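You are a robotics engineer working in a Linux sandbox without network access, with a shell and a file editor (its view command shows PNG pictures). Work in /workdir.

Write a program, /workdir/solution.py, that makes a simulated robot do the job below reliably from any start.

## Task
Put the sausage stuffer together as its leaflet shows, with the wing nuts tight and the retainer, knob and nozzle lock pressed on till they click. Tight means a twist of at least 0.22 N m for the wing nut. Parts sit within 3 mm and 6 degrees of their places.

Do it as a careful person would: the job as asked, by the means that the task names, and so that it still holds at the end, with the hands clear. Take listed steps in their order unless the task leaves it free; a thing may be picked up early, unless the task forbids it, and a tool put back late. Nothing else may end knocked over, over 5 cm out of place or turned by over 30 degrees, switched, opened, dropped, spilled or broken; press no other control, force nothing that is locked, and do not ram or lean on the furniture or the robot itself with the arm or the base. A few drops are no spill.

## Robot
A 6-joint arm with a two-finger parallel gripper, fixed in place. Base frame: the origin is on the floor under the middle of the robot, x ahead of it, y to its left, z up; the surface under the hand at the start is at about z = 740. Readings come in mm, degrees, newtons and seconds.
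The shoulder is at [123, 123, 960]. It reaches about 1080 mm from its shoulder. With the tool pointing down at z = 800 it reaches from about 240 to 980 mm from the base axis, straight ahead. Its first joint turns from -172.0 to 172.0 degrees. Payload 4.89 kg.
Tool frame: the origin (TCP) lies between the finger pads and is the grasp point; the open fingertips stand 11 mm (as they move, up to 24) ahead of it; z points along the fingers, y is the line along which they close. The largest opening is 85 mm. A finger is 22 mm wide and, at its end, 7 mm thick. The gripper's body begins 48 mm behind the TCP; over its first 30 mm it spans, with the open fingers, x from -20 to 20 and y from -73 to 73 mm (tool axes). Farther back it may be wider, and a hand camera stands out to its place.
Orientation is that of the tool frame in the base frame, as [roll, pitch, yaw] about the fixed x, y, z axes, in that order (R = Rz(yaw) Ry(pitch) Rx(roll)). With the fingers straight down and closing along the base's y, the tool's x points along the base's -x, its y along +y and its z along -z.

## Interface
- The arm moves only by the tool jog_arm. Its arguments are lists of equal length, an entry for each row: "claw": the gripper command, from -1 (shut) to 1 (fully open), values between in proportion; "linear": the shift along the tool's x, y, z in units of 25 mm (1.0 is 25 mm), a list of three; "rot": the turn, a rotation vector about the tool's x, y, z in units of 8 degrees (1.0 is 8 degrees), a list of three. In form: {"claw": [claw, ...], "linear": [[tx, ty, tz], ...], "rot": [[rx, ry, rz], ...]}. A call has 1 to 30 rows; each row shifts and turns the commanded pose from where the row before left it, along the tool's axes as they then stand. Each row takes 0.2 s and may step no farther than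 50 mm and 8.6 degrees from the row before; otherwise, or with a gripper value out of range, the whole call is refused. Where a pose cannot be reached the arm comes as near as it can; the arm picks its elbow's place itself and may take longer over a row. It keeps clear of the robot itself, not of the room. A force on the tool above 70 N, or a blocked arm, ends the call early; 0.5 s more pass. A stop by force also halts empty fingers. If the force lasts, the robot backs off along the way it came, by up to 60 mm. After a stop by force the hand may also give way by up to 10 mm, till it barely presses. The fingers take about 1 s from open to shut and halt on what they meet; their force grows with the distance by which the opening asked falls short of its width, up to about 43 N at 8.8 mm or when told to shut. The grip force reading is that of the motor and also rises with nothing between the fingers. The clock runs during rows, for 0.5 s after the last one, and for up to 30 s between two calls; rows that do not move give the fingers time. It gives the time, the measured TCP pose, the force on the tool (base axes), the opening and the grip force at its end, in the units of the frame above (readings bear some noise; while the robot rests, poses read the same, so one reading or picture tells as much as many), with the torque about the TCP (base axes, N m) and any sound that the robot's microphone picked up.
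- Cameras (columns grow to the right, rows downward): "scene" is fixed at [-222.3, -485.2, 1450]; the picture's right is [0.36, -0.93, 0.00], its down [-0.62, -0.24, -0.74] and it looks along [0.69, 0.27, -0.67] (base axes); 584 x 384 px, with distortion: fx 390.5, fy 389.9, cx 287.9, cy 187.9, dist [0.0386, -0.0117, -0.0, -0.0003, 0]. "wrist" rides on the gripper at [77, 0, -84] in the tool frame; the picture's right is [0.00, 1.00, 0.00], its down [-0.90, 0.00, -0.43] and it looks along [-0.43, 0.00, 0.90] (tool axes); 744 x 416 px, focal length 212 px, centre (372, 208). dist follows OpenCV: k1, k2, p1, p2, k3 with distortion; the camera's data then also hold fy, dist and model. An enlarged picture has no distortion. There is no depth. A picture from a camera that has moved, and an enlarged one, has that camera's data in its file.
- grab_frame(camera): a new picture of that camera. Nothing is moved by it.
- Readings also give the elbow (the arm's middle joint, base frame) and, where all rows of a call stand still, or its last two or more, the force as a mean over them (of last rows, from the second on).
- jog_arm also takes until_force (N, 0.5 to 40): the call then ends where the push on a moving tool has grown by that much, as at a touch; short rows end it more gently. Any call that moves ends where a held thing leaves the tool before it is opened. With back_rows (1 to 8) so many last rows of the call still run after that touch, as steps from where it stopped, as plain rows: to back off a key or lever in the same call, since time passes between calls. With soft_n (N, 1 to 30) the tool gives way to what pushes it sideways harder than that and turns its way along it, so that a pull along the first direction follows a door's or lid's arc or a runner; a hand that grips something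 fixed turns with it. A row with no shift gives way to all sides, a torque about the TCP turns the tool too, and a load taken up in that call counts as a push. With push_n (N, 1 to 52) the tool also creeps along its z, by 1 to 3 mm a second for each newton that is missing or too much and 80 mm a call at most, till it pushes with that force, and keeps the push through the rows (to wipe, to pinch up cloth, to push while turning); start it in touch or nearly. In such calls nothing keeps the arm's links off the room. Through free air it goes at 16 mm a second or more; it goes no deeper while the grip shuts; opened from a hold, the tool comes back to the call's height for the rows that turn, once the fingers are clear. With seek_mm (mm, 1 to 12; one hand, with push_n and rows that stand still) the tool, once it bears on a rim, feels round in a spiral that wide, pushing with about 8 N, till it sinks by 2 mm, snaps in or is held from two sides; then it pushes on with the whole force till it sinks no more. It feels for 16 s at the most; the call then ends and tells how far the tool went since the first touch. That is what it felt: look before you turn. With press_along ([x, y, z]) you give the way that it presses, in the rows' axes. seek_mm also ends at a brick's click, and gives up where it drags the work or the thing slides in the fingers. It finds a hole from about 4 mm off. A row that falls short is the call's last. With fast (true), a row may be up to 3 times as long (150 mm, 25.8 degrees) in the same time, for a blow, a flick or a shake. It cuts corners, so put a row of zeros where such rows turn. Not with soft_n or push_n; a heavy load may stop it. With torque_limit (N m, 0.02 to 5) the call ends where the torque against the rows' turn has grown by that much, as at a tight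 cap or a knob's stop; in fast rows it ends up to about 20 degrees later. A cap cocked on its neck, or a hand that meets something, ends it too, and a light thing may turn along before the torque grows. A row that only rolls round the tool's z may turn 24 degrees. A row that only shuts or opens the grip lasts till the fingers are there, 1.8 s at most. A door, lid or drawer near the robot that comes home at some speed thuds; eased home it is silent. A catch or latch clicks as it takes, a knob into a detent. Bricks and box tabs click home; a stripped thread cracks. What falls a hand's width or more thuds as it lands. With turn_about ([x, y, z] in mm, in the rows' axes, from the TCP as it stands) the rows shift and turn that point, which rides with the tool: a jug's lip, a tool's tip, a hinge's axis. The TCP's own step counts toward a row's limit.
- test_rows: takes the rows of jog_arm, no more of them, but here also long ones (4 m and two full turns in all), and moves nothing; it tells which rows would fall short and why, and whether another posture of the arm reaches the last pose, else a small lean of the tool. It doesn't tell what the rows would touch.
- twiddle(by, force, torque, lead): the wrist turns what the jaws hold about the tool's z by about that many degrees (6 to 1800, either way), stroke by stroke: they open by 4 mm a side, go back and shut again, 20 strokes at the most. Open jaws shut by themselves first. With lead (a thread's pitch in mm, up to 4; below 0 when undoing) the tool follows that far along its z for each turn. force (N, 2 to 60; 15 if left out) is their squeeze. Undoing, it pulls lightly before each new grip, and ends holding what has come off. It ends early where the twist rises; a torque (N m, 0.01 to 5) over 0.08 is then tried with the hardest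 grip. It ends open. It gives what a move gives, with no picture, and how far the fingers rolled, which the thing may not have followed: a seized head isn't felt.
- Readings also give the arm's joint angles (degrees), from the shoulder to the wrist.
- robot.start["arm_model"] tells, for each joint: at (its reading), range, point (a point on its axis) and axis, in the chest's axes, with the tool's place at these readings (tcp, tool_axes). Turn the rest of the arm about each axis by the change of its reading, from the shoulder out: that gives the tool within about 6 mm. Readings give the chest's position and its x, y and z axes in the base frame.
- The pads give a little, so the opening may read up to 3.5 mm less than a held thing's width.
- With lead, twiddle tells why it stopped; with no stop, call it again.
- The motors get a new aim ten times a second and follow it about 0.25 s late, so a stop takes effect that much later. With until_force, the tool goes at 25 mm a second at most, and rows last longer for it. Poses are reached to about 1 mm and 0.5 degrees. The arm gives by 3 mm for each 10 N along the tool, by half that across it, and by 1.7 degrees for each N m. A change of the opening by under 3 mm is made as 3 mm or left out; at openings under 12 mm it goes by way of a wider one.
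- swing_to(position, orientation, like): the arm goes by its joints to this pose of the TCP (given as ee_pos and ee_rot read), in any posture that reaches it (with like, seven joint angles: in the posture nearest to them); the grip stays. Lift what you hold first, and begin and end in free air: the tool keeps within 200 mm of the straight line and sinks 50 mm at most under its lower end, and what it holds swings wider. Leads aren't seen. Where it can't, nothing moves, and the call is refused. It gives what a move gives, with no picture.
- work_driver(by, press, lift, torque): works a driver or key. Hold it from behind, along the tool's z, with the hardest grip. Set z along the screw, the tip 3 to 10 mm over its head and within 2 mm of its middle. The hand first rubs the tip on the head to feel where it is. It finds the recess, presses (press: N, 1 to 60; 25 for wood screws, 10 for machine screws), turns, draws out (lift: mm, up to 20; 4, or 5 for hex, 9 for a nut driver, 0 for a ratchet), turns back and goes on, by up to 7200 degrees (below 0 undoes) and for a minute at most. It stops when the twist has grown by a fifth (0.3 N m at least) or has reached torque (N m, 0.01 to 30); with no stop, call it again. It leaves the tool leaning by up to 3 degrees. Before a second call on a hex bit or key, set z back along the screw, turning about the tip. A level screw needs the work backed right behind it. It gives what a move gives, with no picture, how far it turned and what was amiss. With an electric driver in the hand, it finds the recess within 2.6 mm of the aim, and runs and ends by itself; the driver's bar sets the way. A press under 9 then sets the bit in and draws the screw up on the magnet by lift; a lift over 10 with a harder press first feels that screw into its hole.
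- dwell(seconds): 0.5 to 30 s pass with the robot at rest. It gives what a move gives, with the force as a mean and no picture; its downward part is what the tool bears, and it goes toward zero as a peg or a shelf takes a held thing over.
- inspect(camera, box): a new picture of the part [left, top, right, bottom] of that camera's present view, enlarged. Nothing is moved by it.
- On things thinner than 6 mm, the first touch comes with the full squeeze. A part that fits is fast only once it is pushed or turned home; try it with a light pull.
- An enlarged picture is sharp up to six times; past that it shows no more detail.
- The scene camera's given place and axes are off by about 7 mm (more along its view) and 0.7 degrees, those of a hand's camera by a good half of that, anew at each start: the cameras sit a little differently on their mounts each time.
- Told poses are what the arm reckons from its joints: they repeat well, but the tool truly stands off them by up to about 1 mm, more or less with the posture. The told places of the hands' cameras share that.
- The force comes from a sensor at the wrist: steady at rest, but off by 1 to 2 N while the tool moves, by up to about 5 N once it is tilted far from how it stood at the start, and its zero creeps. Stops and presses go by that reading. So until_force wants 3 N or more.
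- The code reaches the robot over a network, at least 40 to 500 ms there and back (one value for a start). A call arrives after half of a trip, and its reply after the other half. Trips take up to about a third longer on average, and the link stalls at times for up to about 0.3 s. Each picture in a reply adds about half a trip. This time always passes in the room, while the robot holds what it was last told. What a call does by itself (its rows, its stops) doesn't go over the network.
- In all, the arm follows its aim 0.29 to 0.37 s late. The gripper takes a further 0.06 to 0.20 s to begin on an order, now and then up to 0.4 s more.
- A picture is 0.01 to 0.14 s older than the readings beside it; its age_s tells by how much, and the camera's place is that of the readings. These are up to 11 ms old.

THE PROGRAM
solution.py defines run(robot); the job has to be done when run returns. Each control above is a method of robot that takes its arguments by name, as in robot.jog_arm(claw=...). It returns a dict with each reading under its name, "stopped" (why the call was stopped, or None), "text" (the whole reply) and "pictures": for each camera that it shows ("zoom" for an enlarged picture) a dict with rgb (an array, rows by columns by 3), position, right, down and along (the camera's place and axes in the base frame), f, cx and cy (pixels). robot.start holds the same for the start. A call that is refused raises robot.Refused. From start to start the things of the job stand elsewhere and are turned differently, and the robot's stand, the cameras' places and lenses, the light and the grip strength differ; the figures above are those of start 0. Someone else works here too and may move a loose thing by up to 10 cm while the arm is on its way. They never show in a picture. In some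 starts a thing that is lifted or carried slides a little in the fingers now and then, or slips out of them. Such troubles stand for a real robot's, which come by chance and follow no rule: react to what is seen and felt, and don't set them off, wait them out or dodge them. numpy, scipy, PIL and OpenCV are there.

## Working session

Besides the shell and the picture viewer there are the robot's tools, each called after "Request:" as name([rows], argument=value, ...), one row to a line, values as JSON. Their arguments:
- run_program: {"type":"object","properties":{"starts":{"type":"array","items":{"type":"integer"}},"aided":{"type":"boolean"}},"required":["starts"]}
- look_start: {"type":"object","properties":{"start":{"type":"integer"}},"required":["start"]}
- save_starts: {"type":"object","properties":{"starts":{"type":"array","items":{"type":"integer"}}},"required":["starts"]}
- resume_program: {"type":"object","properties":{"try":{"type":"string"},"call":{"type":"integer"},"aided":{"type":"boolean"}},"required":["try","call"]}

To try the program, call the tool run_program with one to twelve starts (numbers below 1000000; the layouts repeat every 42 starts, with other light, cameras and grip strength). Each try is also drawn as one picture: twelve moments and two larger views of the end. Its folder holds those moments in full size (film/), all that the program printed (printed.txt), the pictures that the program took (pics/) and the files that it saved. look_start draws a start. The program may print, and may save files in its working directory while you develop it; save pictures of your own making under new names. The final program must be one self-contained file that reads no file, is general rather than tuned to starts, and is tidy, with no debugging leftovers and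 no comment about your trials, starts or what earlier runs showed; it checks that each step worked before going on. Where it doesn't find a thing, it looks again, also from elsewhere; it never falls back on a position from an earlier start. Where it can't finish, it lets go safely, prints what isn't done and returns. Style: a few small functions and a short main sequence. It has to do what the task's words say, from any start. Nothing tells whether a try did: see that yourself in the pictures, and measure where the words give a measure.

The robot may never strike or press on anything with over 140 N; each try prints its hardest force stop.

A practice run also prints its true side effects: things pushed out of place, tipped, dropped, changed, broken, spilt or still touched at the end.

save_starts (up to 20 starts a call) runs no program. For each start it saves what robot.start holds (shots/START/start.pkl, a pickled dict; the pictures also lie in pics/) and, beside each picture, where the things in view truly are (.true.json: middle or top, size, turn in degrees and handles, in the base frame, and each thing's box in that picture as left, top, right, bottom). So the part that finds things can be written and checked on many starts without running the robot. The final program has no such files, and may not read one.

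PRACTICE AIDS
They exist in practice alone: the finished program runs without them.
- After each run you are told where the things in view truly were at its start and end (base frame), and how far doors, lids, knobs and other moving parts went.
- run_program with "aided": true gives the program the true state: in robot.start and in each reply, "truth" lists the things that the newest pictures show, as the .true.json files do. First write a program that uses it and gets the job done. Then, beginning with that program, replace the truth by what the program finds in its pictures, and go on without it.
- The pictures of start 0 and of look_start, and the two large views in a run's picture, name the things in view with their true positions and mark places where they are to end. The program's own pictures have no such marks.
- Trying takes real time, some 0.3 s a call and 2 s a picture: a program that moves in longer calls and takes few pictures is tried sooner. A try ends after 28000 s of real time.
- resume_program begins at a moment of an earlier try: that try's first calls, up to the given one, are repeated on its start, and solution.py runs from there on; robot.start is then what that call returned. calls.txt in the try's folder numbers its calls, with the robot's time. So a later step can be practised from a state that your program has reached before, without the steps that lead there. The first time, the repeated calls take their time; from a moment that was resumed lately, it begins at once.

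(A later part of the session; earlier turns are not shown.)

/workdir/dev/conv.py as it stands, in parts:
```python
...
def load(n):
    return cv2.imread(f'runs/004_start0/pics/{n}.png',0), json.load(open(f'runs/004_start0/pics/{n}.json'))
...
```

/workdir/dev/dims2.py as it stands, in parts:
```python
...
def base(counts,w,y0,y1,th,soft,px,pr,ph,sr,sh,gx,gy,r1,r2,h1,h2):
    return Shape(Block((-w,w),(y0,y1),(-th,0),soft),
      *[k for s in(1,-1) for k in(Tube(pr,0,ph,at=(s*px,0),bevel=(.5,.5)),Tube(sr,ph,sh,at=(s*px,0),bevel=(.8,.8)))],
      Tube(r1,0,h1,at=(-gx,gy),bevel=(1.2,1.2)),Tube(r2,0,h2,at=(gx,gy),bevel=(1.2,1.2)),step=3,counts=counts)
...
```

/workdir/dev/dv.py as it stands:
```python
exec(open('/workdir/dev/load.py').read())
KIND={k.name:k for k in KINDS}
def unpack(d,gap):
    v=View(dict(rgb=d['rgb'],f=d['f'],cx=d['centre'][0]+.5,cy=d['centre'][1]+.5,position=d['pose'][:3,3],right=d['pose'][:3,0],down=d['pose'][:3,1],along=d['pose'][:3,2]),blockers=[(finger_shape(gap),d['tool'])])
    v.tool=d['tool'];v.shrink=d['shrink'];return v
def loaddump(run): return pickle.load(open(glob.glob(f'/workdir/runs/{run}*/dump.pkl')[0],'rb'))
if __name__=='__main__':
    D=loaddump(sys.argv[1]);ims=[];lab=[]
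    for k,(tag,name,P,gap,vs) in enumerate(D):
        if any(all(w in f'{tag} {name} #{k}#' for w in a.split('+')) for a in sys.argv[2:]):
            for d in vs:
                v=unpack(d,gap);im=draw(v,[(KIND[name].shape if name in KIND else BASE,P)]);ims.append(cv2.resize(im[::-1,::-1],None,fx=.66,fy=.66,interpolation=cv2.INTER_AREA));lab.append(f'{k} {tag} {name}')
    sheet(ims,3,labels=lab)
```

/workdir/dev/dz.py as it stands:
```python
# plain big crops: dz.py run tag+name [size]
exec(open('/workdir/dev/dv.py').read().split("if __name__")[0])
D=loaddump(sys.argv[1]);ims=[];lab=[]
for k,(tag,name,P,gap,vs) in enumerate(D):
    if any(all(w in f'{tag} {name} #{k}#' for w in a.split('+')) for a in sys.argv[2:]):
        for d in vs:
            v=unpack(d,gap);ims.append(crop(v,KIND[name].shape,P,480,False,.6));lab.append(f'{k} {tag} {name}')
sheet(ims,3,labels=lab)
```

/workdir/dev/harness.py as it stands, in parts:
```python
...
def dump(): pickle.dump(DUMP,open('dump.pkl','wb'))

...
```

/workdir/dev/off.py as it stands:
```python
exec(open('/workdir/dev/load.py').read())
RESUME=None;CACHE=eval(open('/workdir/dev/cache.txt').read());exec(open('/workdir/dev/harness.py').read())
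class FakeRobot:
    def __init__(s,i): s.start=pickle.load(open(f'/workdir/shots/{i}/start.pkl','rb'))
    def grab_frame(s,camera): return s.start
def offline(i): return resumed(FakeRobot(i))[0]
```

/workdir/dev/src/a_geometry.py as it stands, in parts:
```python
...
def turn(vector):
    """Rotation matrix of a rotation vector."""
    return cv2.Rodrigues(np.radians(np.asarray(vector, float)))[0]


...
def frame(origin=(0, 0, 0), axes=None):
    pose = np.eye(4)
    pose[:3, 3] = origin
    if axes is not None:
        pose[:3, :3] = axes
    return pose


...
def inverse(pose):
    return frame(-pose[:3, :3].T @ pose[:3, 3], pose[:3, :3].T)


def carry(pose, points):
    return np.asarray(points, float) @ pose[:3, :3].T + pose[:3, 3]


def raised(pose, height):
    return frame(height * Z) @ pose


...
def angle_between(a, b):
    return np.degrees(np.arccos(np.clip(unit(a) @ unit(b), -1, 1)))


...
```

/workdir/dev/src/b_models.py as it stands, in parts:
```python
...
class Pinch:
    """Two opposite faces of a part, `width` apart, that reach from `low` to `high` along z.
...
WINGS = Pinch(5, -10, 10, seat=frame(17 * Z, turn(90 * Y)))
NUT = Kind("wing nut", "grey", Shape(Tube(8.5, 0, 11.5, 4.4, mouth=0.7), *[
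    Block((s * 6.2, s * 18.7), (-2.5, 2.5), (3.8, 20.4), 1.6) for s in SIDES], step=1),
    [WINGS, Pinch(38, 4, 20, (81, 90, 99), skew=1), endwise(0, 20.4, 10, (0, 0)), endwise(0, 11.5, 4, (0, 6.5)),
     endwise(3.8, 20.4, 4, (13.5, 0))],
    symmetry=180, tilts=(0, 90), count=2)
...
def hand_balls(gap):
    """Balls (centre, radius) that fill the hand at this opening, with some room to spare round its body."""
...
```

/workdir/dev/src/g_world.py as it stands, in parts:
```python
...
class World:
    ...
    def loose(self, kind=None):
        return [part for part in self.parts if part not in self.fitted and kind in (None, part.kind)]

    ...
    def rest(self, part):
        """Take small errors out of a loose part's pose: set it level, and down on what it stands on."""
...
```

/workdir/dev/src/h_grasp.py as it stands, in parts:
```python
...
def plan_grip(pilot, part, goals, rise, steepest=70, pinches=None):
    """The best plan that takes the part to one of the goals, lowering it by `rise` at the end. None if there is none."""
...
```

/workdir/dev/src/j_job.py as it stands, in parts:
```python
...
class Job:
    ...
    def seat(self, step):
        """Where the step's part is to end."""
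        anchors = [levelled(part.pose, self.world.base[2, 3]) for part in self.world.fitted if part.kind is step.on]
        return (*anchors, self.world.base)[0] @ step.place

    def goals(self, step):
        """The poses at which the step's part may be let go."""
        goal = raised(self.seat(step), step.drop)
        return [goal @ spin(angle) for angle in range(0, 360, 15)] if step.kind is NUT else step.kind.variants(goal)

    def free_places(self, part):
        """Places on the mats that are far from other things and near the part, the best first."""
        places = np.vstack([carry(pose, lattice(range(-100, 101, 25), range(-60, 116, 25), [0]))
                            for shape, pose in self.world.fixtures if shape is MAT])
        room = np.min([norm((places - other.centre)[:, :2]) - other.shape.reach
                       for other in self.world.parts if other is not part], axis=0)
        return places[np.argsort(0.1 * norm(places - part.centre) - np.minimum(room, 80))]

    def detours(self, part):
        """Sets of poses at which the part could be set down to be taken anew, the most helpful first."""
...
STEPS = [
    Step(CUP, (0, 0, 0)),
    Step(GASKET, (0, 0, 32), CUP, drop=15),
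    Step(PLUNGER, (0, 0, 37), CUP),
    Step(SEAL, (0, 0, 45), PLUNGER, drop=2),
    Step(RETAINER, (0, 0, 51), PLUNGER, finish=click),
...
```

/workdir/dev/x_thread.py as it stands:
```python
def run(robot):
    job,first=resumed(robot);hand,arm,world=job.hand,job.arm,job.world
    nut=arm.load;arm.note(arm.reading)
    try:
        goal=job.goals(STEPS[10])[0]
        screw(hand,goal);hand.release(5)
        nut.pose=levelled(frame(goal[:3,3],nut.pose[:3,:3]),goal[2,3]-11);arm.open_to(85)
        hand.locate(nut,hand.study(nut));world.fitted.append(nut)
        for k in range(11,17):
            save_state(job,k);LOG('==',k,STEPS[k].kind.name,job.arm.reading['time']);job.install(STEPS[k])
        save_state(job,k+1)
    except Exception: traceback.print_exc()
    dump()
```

View /workdir/runs/024_start0/film.png

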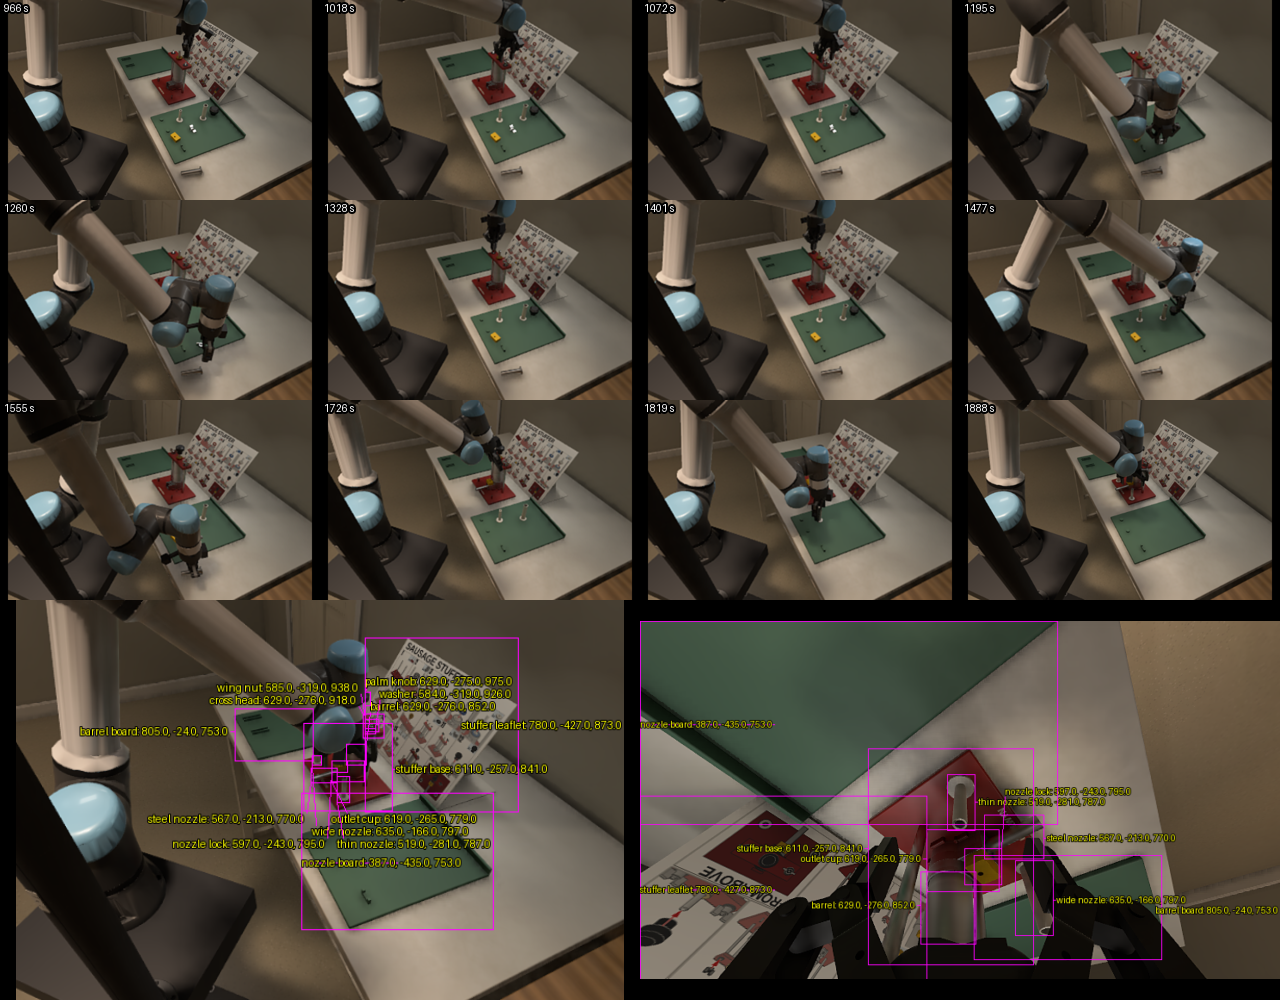

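```bash
cd /workdir/dev; cp -r src src_024; python - <<'EOF'
import pickle
D=pickle.load(open('../runs/024_start0/dump.pkl','rb'))
print([(k,d[0],d[1]) for k,d in enumerate(D) if d[0]=='locate'])
EOF
python dz.py 024 locate+steel locate+lock; ls ../runs/005_start0/pics | head; ls /workdir/*.png /workdir/dev/*.png
```

```text
[(0, 'locate', 'wing nut'), (1, 'locate', 'wing nut'), (7, 'locate', 'wing nut'), (13, 'locate', 'wing nut'), (19, 'locate', 'wing nut'), (20, 'locate', 'palm knob'), (26, 'locate', 'palm knob'), (27, 'locate', 'steel nozzle'), (33, 'locate', 'steel nozzle'), (34, 'locate', 'nozzle lock'), (40, 'locate', 'nozzle lock'), (41, 'locate', 'wide nozzle'), (47, 'locate', 'wide nozzle'), (48, 'locate', 'thin nozzle'), (54, 'locate', 'thin nozzle')]
000_scene.json
000_scene.png
000_wrist.json
000_wrist.png
004_zoom.json
004_zoom.png
008_zoom.json
008_zoom.png
011_zoom.json
011_zoom.png
/workdir/dev/m.png
/workdir/dev/m2.png
/workdir/dev/s.pngls: cannot access '/workdir/*.png': No such file or directory
```

View /workdir/dev/m.png

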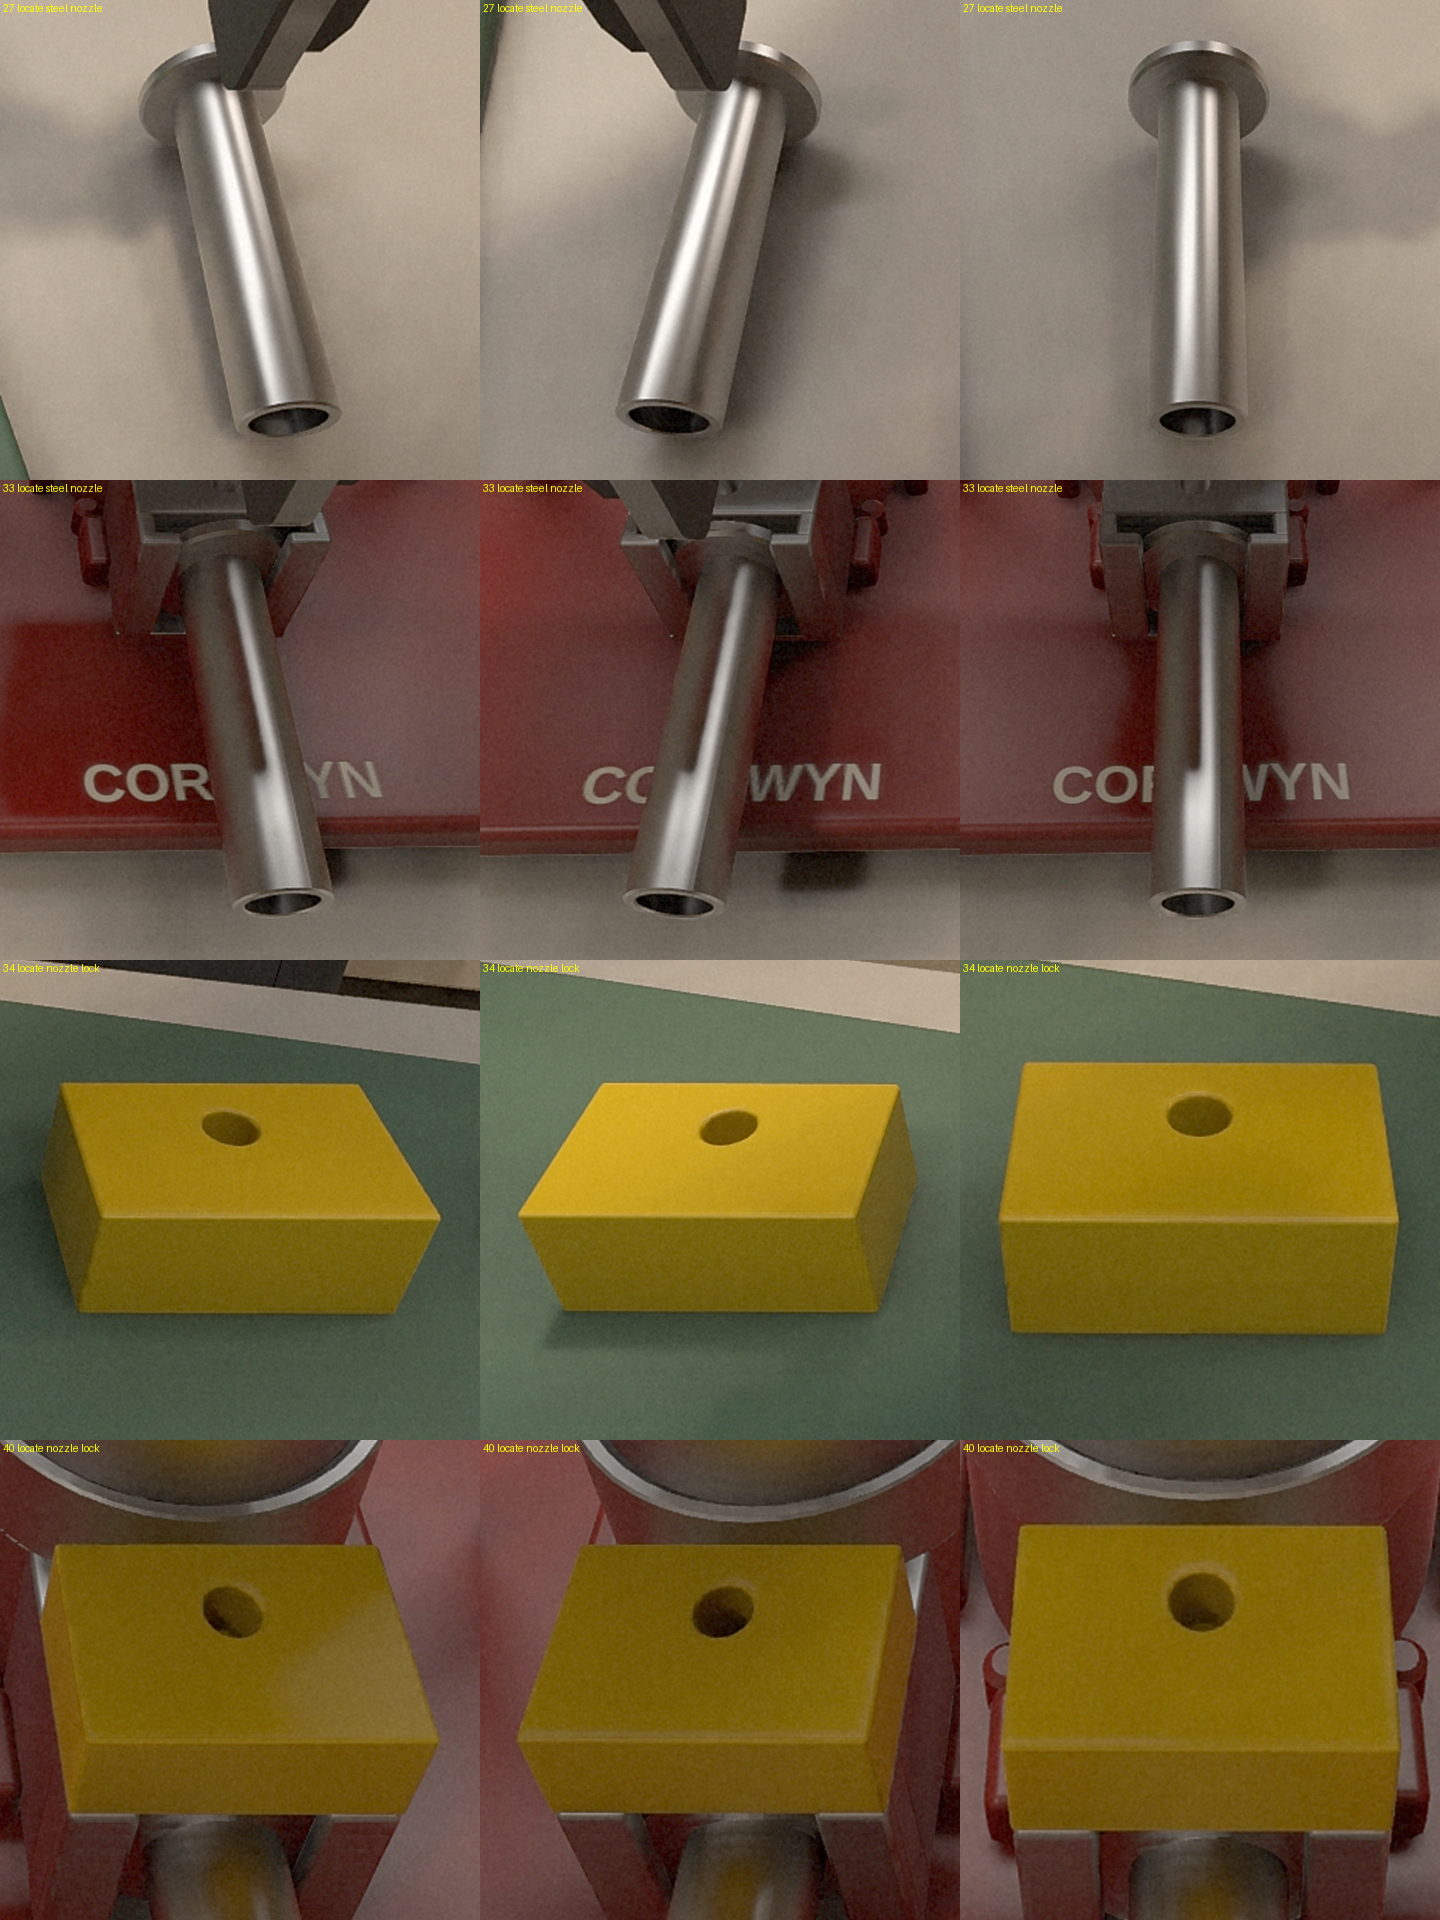

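```bash
cd /workdir/runs; stat -c '%y %n' 023_start0/film.png 024_start0/solution.py 024_start0/film.png /workdir/solution.py; awk '{print $4}' 024_start0/calls.txt | sort | uniq -c; du -sh /workdir/runs; df -h /workdir | tail -1
```

```text
1970-01-01 00:00:00.000000000 +0000 023_start0/film.png
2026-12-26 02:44:20.376778163 +0000 024_start0/solution.py
1970-01-01 00:00:00.000000000 +0000 024_start0/film.png
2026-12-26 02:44:07.709542712 +0000 /workdir/solution.py
      5 grab_frame
    242 inspect
    843 jog_arm
    206 test_rows
1.9G	/workdir/runs
/dev/vda        252G  3.4G   78G   5% /
```

```bash
cd /workdir/runs; for d in *; do echo "$d $(stat -c '%y' $d | cut -c12-19) $(stat -c '%y' $d/solution.py | cut -c12-19) $(stat -c '%y' $d/pics | cut -c12-19) $(stat -c '%y' $d/film | cut -c12-19) $(tail -1 $d/calls.txt)"; done; ls -la --time-style=full-iso 024_start0; stat -c '%y %n' ../dev/src_024 ../dev/x_thread.py
```

```text
002_start1 23:00:43  23:00:43  
003_start0 23:01:39 23:01:30 23:01:34 23:01:39 8 1.0 s inspect
004_start0 23:03:59 23:03:37 23:03:54 23:03:59 19 20.3 s inspect
005_start0 23:08:37 23:05:14 23:08:22 23:08:37 202 222.4 s jog_arm
006_start1 23:17:11 23:15:40 23:17:04 23:17:11 94 89.8 s grab_frame
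007_start0 23:21:51 23:20:53 23:21:41 23:21:51 41 44.4 s inspect
007_start10 23:21:56 23:21:01 23:21:49 23:21:56 38 46.5 s inspect
007_start11 23:21:20 23:20:21 23:21:11 23:21:20 41 54.1 s inspect
007_start13 23:21:13 23:20:20 23:21:04 23:21:13 41 42.3 s inspect
007_start17 23:21:25 23:20:19 23:21:16 23:21:25 41 60.6 s inspect
007_start2 23:21:52 23:20:57 23:21:45 23:21:52 41 45.4 s inspect
007_start3 23:22:28 23:21:38 23:22:21 23:22:28 41 42.9 s inspect
007_start4 23:22:31 23:21:38 23:22:24 23:22:31 41 47.8 s inspect
007_start5 23:22:28 23:21:34 23:22:20 23:22:28 41 48.4 s inspect
007_start7 23:21:59 23:21:02 23:21:52 23:21:59 41 46.9 s inspect
007_start8 23:21:13 23:20:21 23:21:04 23:21:13 41 42.7 s inspect
007_start9 23:22:25 23:21:32 23:22:16 23:22:25 41 44.1 s inspect
008_start0 23:52:04 23:50:22 23:51:55 23:52:04 86 69.8 s inspect
008_start1 23:52:11 23:50:22 23:52:03 23:52:11 86 82.1 s inspect
008_start2 23:52:32 23:50:55 23:52:25 23:52:32 86 72.6 s inspect
008_start3 23:52:59 23:51:39 23:52:52 23:52:59 86 66.3 s inspect
008_start4 23:52:31 23:50:48 23:52:24 23:52:31 86 77.4 s inspect
008_start5 23:52:11 23:50:22 23:52:03 23:52:10 86 79.6 s inspect
008_start6 23:52:34 23:50:59 23:52:27 23:52:34 86 72.1 s inspect
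008_start7 23:52:29 23:50:49 23:52:22 23:52:29 86 75.9 s inspect
008_start8 23:52:01 23:50:22 23:51:52 23:52:01 86 67.4 s inspect
008_start9 23:52:58 23:51:40 23:52:51 23:52:58 86 67.1 s inspect
009_start0 00:29:15 00:27:37 00:28:56 00:29:15 61 84.3 s jog_arm
010_start0 00:33:09 00:30:40 00:30:41 00:33:08 146 210.8 s jog_arm
011_start0 00:45:37 00:40:53 00:45:07 00:45:37 171 236.9 s inspect
012_start0 00:50:26 00:46:51 00:50:10 00:50:26 153 207.8 s jog_arm
013_start0 01:01:47 00:52:23 01:01:20 01:01:47 354 544.9 s inspect
014_start0 01:18:03 01:05:55 01:17:12 01:18:03 506 725.7 s jog_arm
015_start0 01:35:59 01:20:24 01:35:01 01:35:59 775 1198.0 s test_rows
016_start0 02:01:11 01:53:38 02:00:08 02:01:11 788 1074.6 s test_rows
017_start0 02:11:09 02:05:08 02:10:18 02:11:09 831 1170.6 s test_rows
018_start0 02:17:16 02:12:59 02:16:20 02:17:16 728 1039.8 s jog_arm
019_start0 02:21:47 02:18:41 02:20:49 02:21:47 687 949.0 s test_rows
020_start0 02:25:43 02:22:36 02:24:17 02:25:43 690 948.8 s inspect
021_start0 02:30:05 02:26:45 02:28:51 02:30:05 688 968.7 s jog_arm
022_start0 02:36:28 02:31:33 02:34:53 02:36:28 709 1000.1 s jog_arm
023_start0 02:43:04 02:37:21 02:37:25 02:43:04 777 1123.9 s jog_arm
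024_start0 03:08:47 02:44:20 03:07:11 03:08:47 1296 1888.1 s inspect
total 78612
drwxr-xr-x  4 agent agent     4096 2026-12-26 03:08:47.534515800 +0000 .
drwxr-xr-x 45 agent agent     4096 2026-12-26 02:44:20.370453917 +0000 ..
-rw-r--r--  1 agent agent    27054 1970-01-01 00:00:00.000000000 +0000 calls.txt
-rw-r--r--  1 agent agent 78972765 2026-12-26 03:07:11.642511755 +0000 dump.pkl
drwxr-xr-x  2 agent agent     4096 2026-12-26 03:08:47.482515797 +0000 film
-rw-r--r--  1 agent agent  1321722 1970-01-01 00:00:00.000000000 +0000 film.png
drwxr-xr-x  2 agent agent     4096 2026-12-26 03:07:11.494353222 +0000 pics
-rw-r--r--  1 agent agent    12067 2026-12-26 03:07:11.606511754 +0000 printed.txt
-rw-r--r--  1 agent agent   113680 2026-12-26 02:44:20.376778163 +0000 solution.py
-rw-r--r--  1 agent agent     3806 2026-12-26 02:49:09.715105854 +0000 state11.pkl
-rw-r--r--  1 agent agent     3808 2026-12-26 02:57:35.782612831 +0000 state12.pkl
-rw-r--r--  1 agent agent     3810 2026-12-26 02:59:25.276347747 +0000 state13.pkl
-rw-r--r--  1 agent agent     3812 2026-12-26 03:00:49.057962402 +0000 state14.pkl
-rw-r--r--  1 agent agent     3814 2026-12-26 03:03:28.775977091 +0000 state15.pkl
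-rw-r--r--  1 agent agent     3816 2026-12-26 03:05:03.655806955 +0000 state16.pkl
-rw-r--r--  1 agent agent     3818 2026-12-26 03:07:11.608845034 +0000 state17.pkl
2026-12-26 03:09:24.363365487 +0000 ../dev/src_024
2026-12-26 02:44:07.645557607 +0000 ../dev/x_thread.pystat: cannot statx '002_start1/solution.py': No such file or directory
stat: cannot statx '002_start1/film': No such file or directory
tail: cannot open '002_start1/calls.txt' for reading: No such file or directory
```

```bash
cd /workdir/dev; cat dv.py; cat load.py; (OMP_NUM_THREADS=1 timeout 280 python t22.py nut 1 2 5 > o1.txt & OMP_NUM_THREADS=1 timeout 280 python t22.py nut 6 8 3 > o2.txt; wait); cat o1.txt o2.txt
```

```text
exec(open('/workdir/dev/load.py').read())
KIND={k.name:k for k in KINDS}
def unpack(d,gap):
    v=View(dict(rgb=d['rgb'],f=d['f'],cx=d['centre'][0]+.5,cy=d['centre'][1]+.5,position=d['pose'][:3,3],right=d['pose'][:3,0],down=d['pose'][:3,1],along=d['pose'][:3,2]),blockers=[(finger_shape(gap),d['tool'])])
    v.tool=d['tool'];v.shrink=d['shrink'];return v
def loaddump(run): return pickle.load(open(glob.glob(f'/workdir/runs/{run}*/dump.pkl')[0],'rb'))
if __name__=='__main__':
    D=loaddump(sys.argv[1]);ims=[];lab=[]
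    for k,(tag,name,P,gap,vs) in enumerate(D):
        if any(all(w in f'{tag} {name} #{k}#' for w in a.split('+')) for a in sys.argv[2:]):
            for d in vs:
                v=unpack(d,gap);im=draw(v,[(KIND[name].shape if name in KIND else BASE,P)]);ims.append(cv2.resize(im[::-1,::-1],None,fx=.66,fy=.66,interpolation=cv2.INTER_AREA));lab.append(f'{k} {tag} {name}')
    sheet(ims,3,labels=lab)
import glob,pickle,sys,json,time
from PIL import Image,ImageDraw
for _p in sorted(glob.glob('/workdir/dev/src/*.py')): exec(compile(open(_p).read(),_p,'exec'))
np.set_printoptions(suppress=True,linewidth=200,precision=2)
def draw(view,items,gamma=0.7,scale=1):
    im=(255*(view.rgb/255.)**gamma).astype('u1')
    if scale!=1: im=cv2.resize(im,None,fx=scale,fy=scale,interpolation=cv2.INTER_CUBIC)
    for shape,pose in items:
        k=view.visible(shape,pose)
        if len(k):
            for u,v in ((view.project(shape,pose,k)[1]+.5)*scale).astype(int): im[v:v+1+(scale>1),u:u+1+(scale>1)]=(0,255,255)
    return im
def crop(view,shape,pose,size=300,show=True,pad=.6):
    im=draw(view,[(shape,pose)] if show else [],scale=2);uv=view.locate(carry(pose,shape.skin))*2;c=(uv.min(0)+uv.max(0))/2;r=min((uv.max(0)-uv.min(0)).max()*pad,800)
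    return Image.fromarray(im).crop((c[0]-r,c[1]-r,c[0]+r,c[1]+r)).resize((size,size),Image.LANCZOS).rotate(180)
def sheet(ims,cols,out='/workdir/dev/m.png',labels=None):
    ims=[Image.fromarray(i) if isinstance(i,np.ndarray) else i for i in ims]
    w=max(i.width for i in ims);h=max(i.height for i in ims);S=Image.new('RGB',(cols*w,h*((len(ims)+cols-1)//cols)))
    for k,im in enumerate(ims):
        S.paste(im,(k%cols*w,k//cols*h))
        if labels: ImageDraw.Draw(S).text((k%cols*w+3,k//cols*h+2),str(labels[k]),fill=(255,255,0))
    S.save(out)
start 1
  wing nut        2.4s r cost  1.6 w 20.4 parttilt  91 pick   1 lean  -1 place   1 cam  -45      origin in tool [ -0.  -10.2  19.2] tips over foot 4.2
  wing nut        0.6s r cost  1.4 w 20.4 parttilt  91 pick   1 lean  -1 place   1 cam  -45      origin in tool [ -0.  -10.2  19.2] tips over foot 4.2
  wing nut        0.5s r cost  1.4 w 20.4 parttilt  91 pick   1 lean  -1 place   1 cam  -45      origin in tool [ -0.  -10.2  19.2] tips over foot 4.2
  wing nut        0.5s r cost  1.4 w 20.4 parttilt  91 pick   1 lean  -1 place   1 cam  -45      origin in tool [ -0.  -10.2  19.2] tips over foot 4.2
  wing nut        0.6s r cost  2.5 w 20.4 parttilt  93 pick   3 lean   3 place   3 cam -162      origin in tool [ 0.  10.2 19.2] tips over foot 3.4
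  wing nut        0.6s r cost  2.0 w 20.4 parttilt  93 pick   3 lean  -3 place   3 cam  -42      origin in tool [ -0.  -10.2  19.2] tips over foot 3.4
  wing nut        0.6s r cost  1.9 w 20.4 parttilt  93 pick   3 lean  -3 place   3 cam  -42      origin in tool [ -0.  -10.2  19.2] tips over foot 3.4
  wing nut        0.6s r cost  1.9 w 20.4 parttilt  93 pick   3 lean  -3 place   3 cam  -42      origin in tool [ -0.  -10.2  19.2] tips over foot 3.4
start 2
  wing nut        0.5s r cost  1.7 w 20.4 parttilt  91 pick   2 lean  -1 place   2 cam  -48      origin in tool [  3.2 -10.2  20.3] tips over foot 4.0
  wing nut        0.5s r cost  1.7 w 20.4 parttilt  91 pick   2 lean  -1 place   2 cam  -48      origin in tool [  3.2 -10.2  20.3] tips over foot 4.0
  wing nut        0.5s r cost  1.7 w 20.4 parttilt  91 pick   2 lean  -1 place   2 cam  -48      origin in tool [  3.2 -10.2  20.3] tips over foot 4.0
  wing nut        0.5s r cost  1.7 w 20.4 parttilt  91 pick   2 lean  -1 place   2 cam  -48      origin in tool [  3.2 -10.2  20.3] tips over foot 4.0
  wing nut        0.5s r cost  7.1 w 11.5 parttilt  91 pick  18 lean  -1 place  18 cam  -44 low  origin in tool [ 7.1 -5.8 24.4] tips over foot 7.5
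  wing nut        0.5s r cost  1.7 w 20.4 parttilt  91 pick   1 lean  -1 place   1 cam  -44      origin in tool [ -3.2 -10.2  20.3] tips over foot 4.1
  wing nut        0.5s r cost  1.7 w 20.4 parttilt  91 pick   1 lean  -1 place   1 cam  -44      origin in tool [ -3.2 -10.2  20.3] tips over foot 4.1
  wing nut        0.5s r cost  1.7 w 20.4 parttilt  91 pick   1 lean  -1 place   1 cam  -44      origin in tool [ -3.2 -10.2  20.3] tips over foot 4.1
start 5
  wing nut        1.0s r cost  2.3 w 38.0 parttilt  93 pick   3 lean  -1 place   3 cam  -54      origin in tool [-14.6   0.   17.2] tips over foot 3.4
  wing nut        0.3s r cost  6.1 w 38.0 parttilt  93 pick  57 lean   1 place  36 cam  -45 low  origin in tool [ 3.2 -0.  30.8] tips over foot 1.6
  wing nut        0.1s D cost  1.6 w 5.0 parttilt   0 pick   0 lean   0 place   0 cam  -45      origin in tool [ 0.   0.  36.4] tips over foot 12.0
  wing nut        0.3s r cost  6.2 w 38.0 parttilt  91 pick  67 lean  -4 place  24 cam  -45 low  origin in tool [-1.   0.  31.2] tips over foot 0.1
  wing nut        1.2s r cost  1.3 w 38.0 parttilt   0 pick   0 lean   0 place   0 cam  -45      origin in tool [ 0.   0.  26.8] tips over foot 4.0
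  wing nut        1.4s r cost  1.3 w 38.0 parttilt   0 pick   0 lean   0 place   0 cam  -45      origin in tool [ 0.   0.  26.8] tips over foot 4.0
  wing nut        1.3s r cost  1.3 w 38.0 parttilt   0 pick   0 lean   0 place   0 cam  -45      origin in tool [ 0.   0.  26.8] tips over foot 4.0
start 6
  wing nut        2.4s r cost  1.8 w 20.4 parttilt  92 pick   2 lean  -2 place   2 cam  -39      origin in tool [ -0.  -10.2  19.2] tips over foot 3.8
  wing nut        0.6s r cost  1.5 w 20.4 parttilt  92 pick   2 lean  -2 place   2 cam  -39      origin in tool [ -0.  -10.2  19.2] tips over foot 3.8
  wing nut        0.5s r cost  1.5 w 20.4 parttilt  92 pick   2 lean  -2 place   2 cam  -39      origin in tool [ -0.  -10.2  19.2] tips over foot 3.8
  wing nut        0.5s r cost  1.5 w 20.4 parttilt  92 pick   2 lean  -2 place   2 cam  -39      origin in tool [ -0.  -10.2  19.2] tips over foot 3.8
  wing nut        0.6s r cost  1.9 w 20.4 parttilt  91 pick   3 lean   1 place   3 cam -163      origin in tool [-0.  10.2 19.2] tips over foot 3.1
  wing nut        0.6s r cost  1.8 w 20.4 parttilt  91 pick   3 lean  -1 place   3 cam  -43      origin in tool [  0.  -10.2  19.2] tips over foot 3.1
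  wing nut        0.6s r cost  1.7 w 20.4 parttilt  91 pick   3 lean  -1 place   3 cam  -43      origin in tool [  0.  -10.2  19.2] tips over foot 3.1
  wing nut        0.6s r cost  1.7 w 20.4 parttilt  91 pick   3 lean  -1 place   3 cam  -43      origin in tool [  0.  -10.2  19.2] tips over foot 3.1
start 8
  wing nut        0.5s r cost  3.7 w 11.5 parttilt  90 pick   0 lean   0 place   0 cam   -4      origin in tool [ 5.8 -5.8 26.4] tips over foot 10.4
  wing nut        0.2s r cost 10.0 w 38.0 parttilt  90 pick  25 lean  -9 place  66 cam  -39 high origin in tool [-11.3   0.   26.9] tips over foot -0.0
  wing nut        0.1s D cost  1.5 w 5.0 parttilt   0 pick   0 lean   0 place   0 cam  -45      origin in tool [ 0.   0.  36.4] tips over foot 12.0
  wing nut        0.5s r cost  1.8 w 20.4 parttilt  91 pick   2 lean   1 place   2 cam -173      origin in tool [ 0.  10.2 19.2] tips over foot 3.5
  wing nut        0.5s r cost  1.7 w 20.4 parttilt  91 pick   2 lean  -1 place   2 cam  -38      origin in tool [ -0.  -10.2  19.2] tips over foot 3.5
  wing nut        0.5s r cost  1.6 w 20.4 parttilt  91 pick   2 lean  -1 place   2 cam  -38      origin in tool [ -0.  -10.2  19.2] tips over foot 3.5
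  wing nut        0.5s r cost  1.6 w 20.4 parttilt  91 pick   2 lean  -1 place   2 cam  -38      origin in tool [ -0.  -10.2  19.2] tips over foot 3.5
start 3
  wing nut        0.1s D cost  1.5 w 5.0 parttilt   0 pick   0 lean   0 place   0 cam  -45      origin in tool [ 0.   0.  36.4] tips over foot 12.0
  wing nut        0.4s r cost  7.2 w 38.0 parttilt 136 pick   2 lean  -0 place  48 cam  -60 high origin in tool [-16.8   0.    7.9] tips over foot 1.1
  wing nut        0.3s r cost  5.6 w 38.0 parttilt  90 pick  60 lean  -0 place  30 cam  -45 low  origin in tool [ 0.3  0.  30.5] tips over foot 3.1
  wing nut        0.1s D cost  1.6 w 5.0 parttilt   0 pick   0 lean   0 place   0 cam  -45      origin in tool [ 0.   0.  36.4] tips over foot 12.0
```

```bash
cd /workdir/dev; cat > t24.py <<'EOF'
exec(open('/workdir/dev/off.py').read())
job=offline(5);world=job.world;base=world.base
for step in STEPS[:11]:
    p=world.loose(step.kind)[0];p.pose=job.seat(step);world.fitted.append(p)
p=world.loose(NUT)[0];step=STEPS[11]
place=job.free_places(p)[0]
for heads in ((81,90,99),(77,81,90,99,103),(72,81,90,99,108)):
    pinch=Pinch(38,4,20,heads,skew=1)
    for roll in (0,10,15,18,20,22,25,28):
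        p.pose=frame(place+9*Z,base[:3,:3]@turn(90*X)@turn(roll*Z));p.pose=raised(p.pose,750-carry(p.pose,p.shape.skin)[:,2].min());world.rest(p)
        t=time.time();pl=plan_grip(job.pilot,p,next(job.detours(p)),40,70,[pinch])
        if pl is None: print(heads,roll,None);continue
        g=inverse(pl.start)@pl.pick;pp=pl.goal@g;hb=hand_balls(round(pl.width));low=(carry(pl.pick,hb[:,:3])[:,2]-hb[:,3]).min()-750
        print(heads,roll,f"{time.time()-t:.1f}s cost {pl.cost:.1f} pick {angle_between(pl.pick[:3,2],-Z):3.0f} lean {np.degrees(np.arcsin(pl.pick[2,1])):3.0f} place {angle_between(pp[:3,2],-Z):3.0f} origin in tool {inverse(g)[:3,3].round(1)} low {low:.1f}")
for yaw in range(0,180,15):
    p.pose=frame(place,turn(yaw*Z));world.rest(p)
    pl=plan_grip(job.pilot,p,job.goals(step),200,3,[WINGS]);print(yaw,pl and pl.cost)
EOF
OMP_NUM_THREADS=1 python t24.py
```

```text
(81, 90, 99) 0 0.8s cost 5.5 pick  60 lean  -0 place  30 origin in tool [ 0.3  0.  30.5] low 2.8
(81, 90, 99) 10 0.2s cost 5.5 pick  66 lean   1 place  24 origin in tool [-1.   0.  30.2] low 2.2
(81, 90, 99) 15 0.1s cost 6.7 pick  66 lean   6 place  24 origin in tool [-1.   0.  32.2] low 0.9
(81, 90, 99) 18 None
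(81, 90, 99) 20 None
(81, 90, 99) 22 None
(81, 90, 99) 25 None
(81, 90, 99) 28 None
(77, 81, 90, 99, 103) 0 0.9s cost 5.5 pick  60 lean  -0 place  30 origin in tool [ 0.3  0.  30.5] low 2.8
(77, 81, 90, 99, 103) 10 0.4s cost 5.5 pick  66 lean   1 place  24 origin in tool [-1.   0.  30.2] low 2.2
(77, 81, 90, 99, 103) 15 0.2s cost 5.6 pick  66 lean   2 place  24 origin in tool [-1.   0.  30.2] low 1.8
(77, 81, 90, 99, 103) 18 0.2s cost 6.3 pick  66 lean   5 place  24 origin in tool [-1.   0.  31.2] low 0.9
(77, 81, 90, 99, 103) 20 0.2s cost 7.2 pick  66 lean   7 place  24 origin in tool [-1.   0.  32.2] low 0.5
(77, 81, 90, 99, 103) 22 0.1s cost 8.7 pick  60 lean   9 place  30 origin in tool [ 0.3  0.  31.5] low -0.3
(77, 81, 90, 99, 103) 25 None
(77, 81, 90, 99, 103) 28 None
(72, 81, 90, 99, 108) 0 0.9s cost 5.5 pick  60 lean  -0 place  30 origin in tool [ 0.3  0.  30.5] low 2.8
(72, 81, 90, 99, 108) 10 0.3s cost 5.5 pick  66 lean   1 place  24 origin in tool [-1.   0.  30.2] low 2.2
(72, 81, 90, 99, 108) 15 0.3s cost 5.9 pick  60 lean  -3 place  30 origin in tool [ 0.3  0.  31.5] low 2.0
(72, 81, 90, 99, 108) 18 0.2s cost 5.6 pick  54 lean   0 place  36 origin in tool [-3.2 -0.  29.8] low -5.1
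(72, 81, 90, 99, 108) 20 0.2s cost 5.6 pick  66 lean   2 place  24 origin in tool [-1.   0.  31.2] low 2.2
(72, 81, 90, 99, 108) 22 0.2s cost 5.9 pick  66 lean   4 place  24 origin in tool [-1.   0.  31.2] low 1.5
(72, 81, 90, 99, 108) 25 0.2s cost 6.6 pick  66 lean   7 place  24 origin in tool [-1.   0.  31.2] low 1.0
(72, 81, 90, 99, 108) 28 0.2s cost 7.8 pick  61 lean  10 place  30 origin in tool [ 0.3  0.  31.5] low 0.8
0 None
15 None
30 None
45 None
60 None
75 None
90 None
105 None
120 None
135 None
150 None
165 None
```

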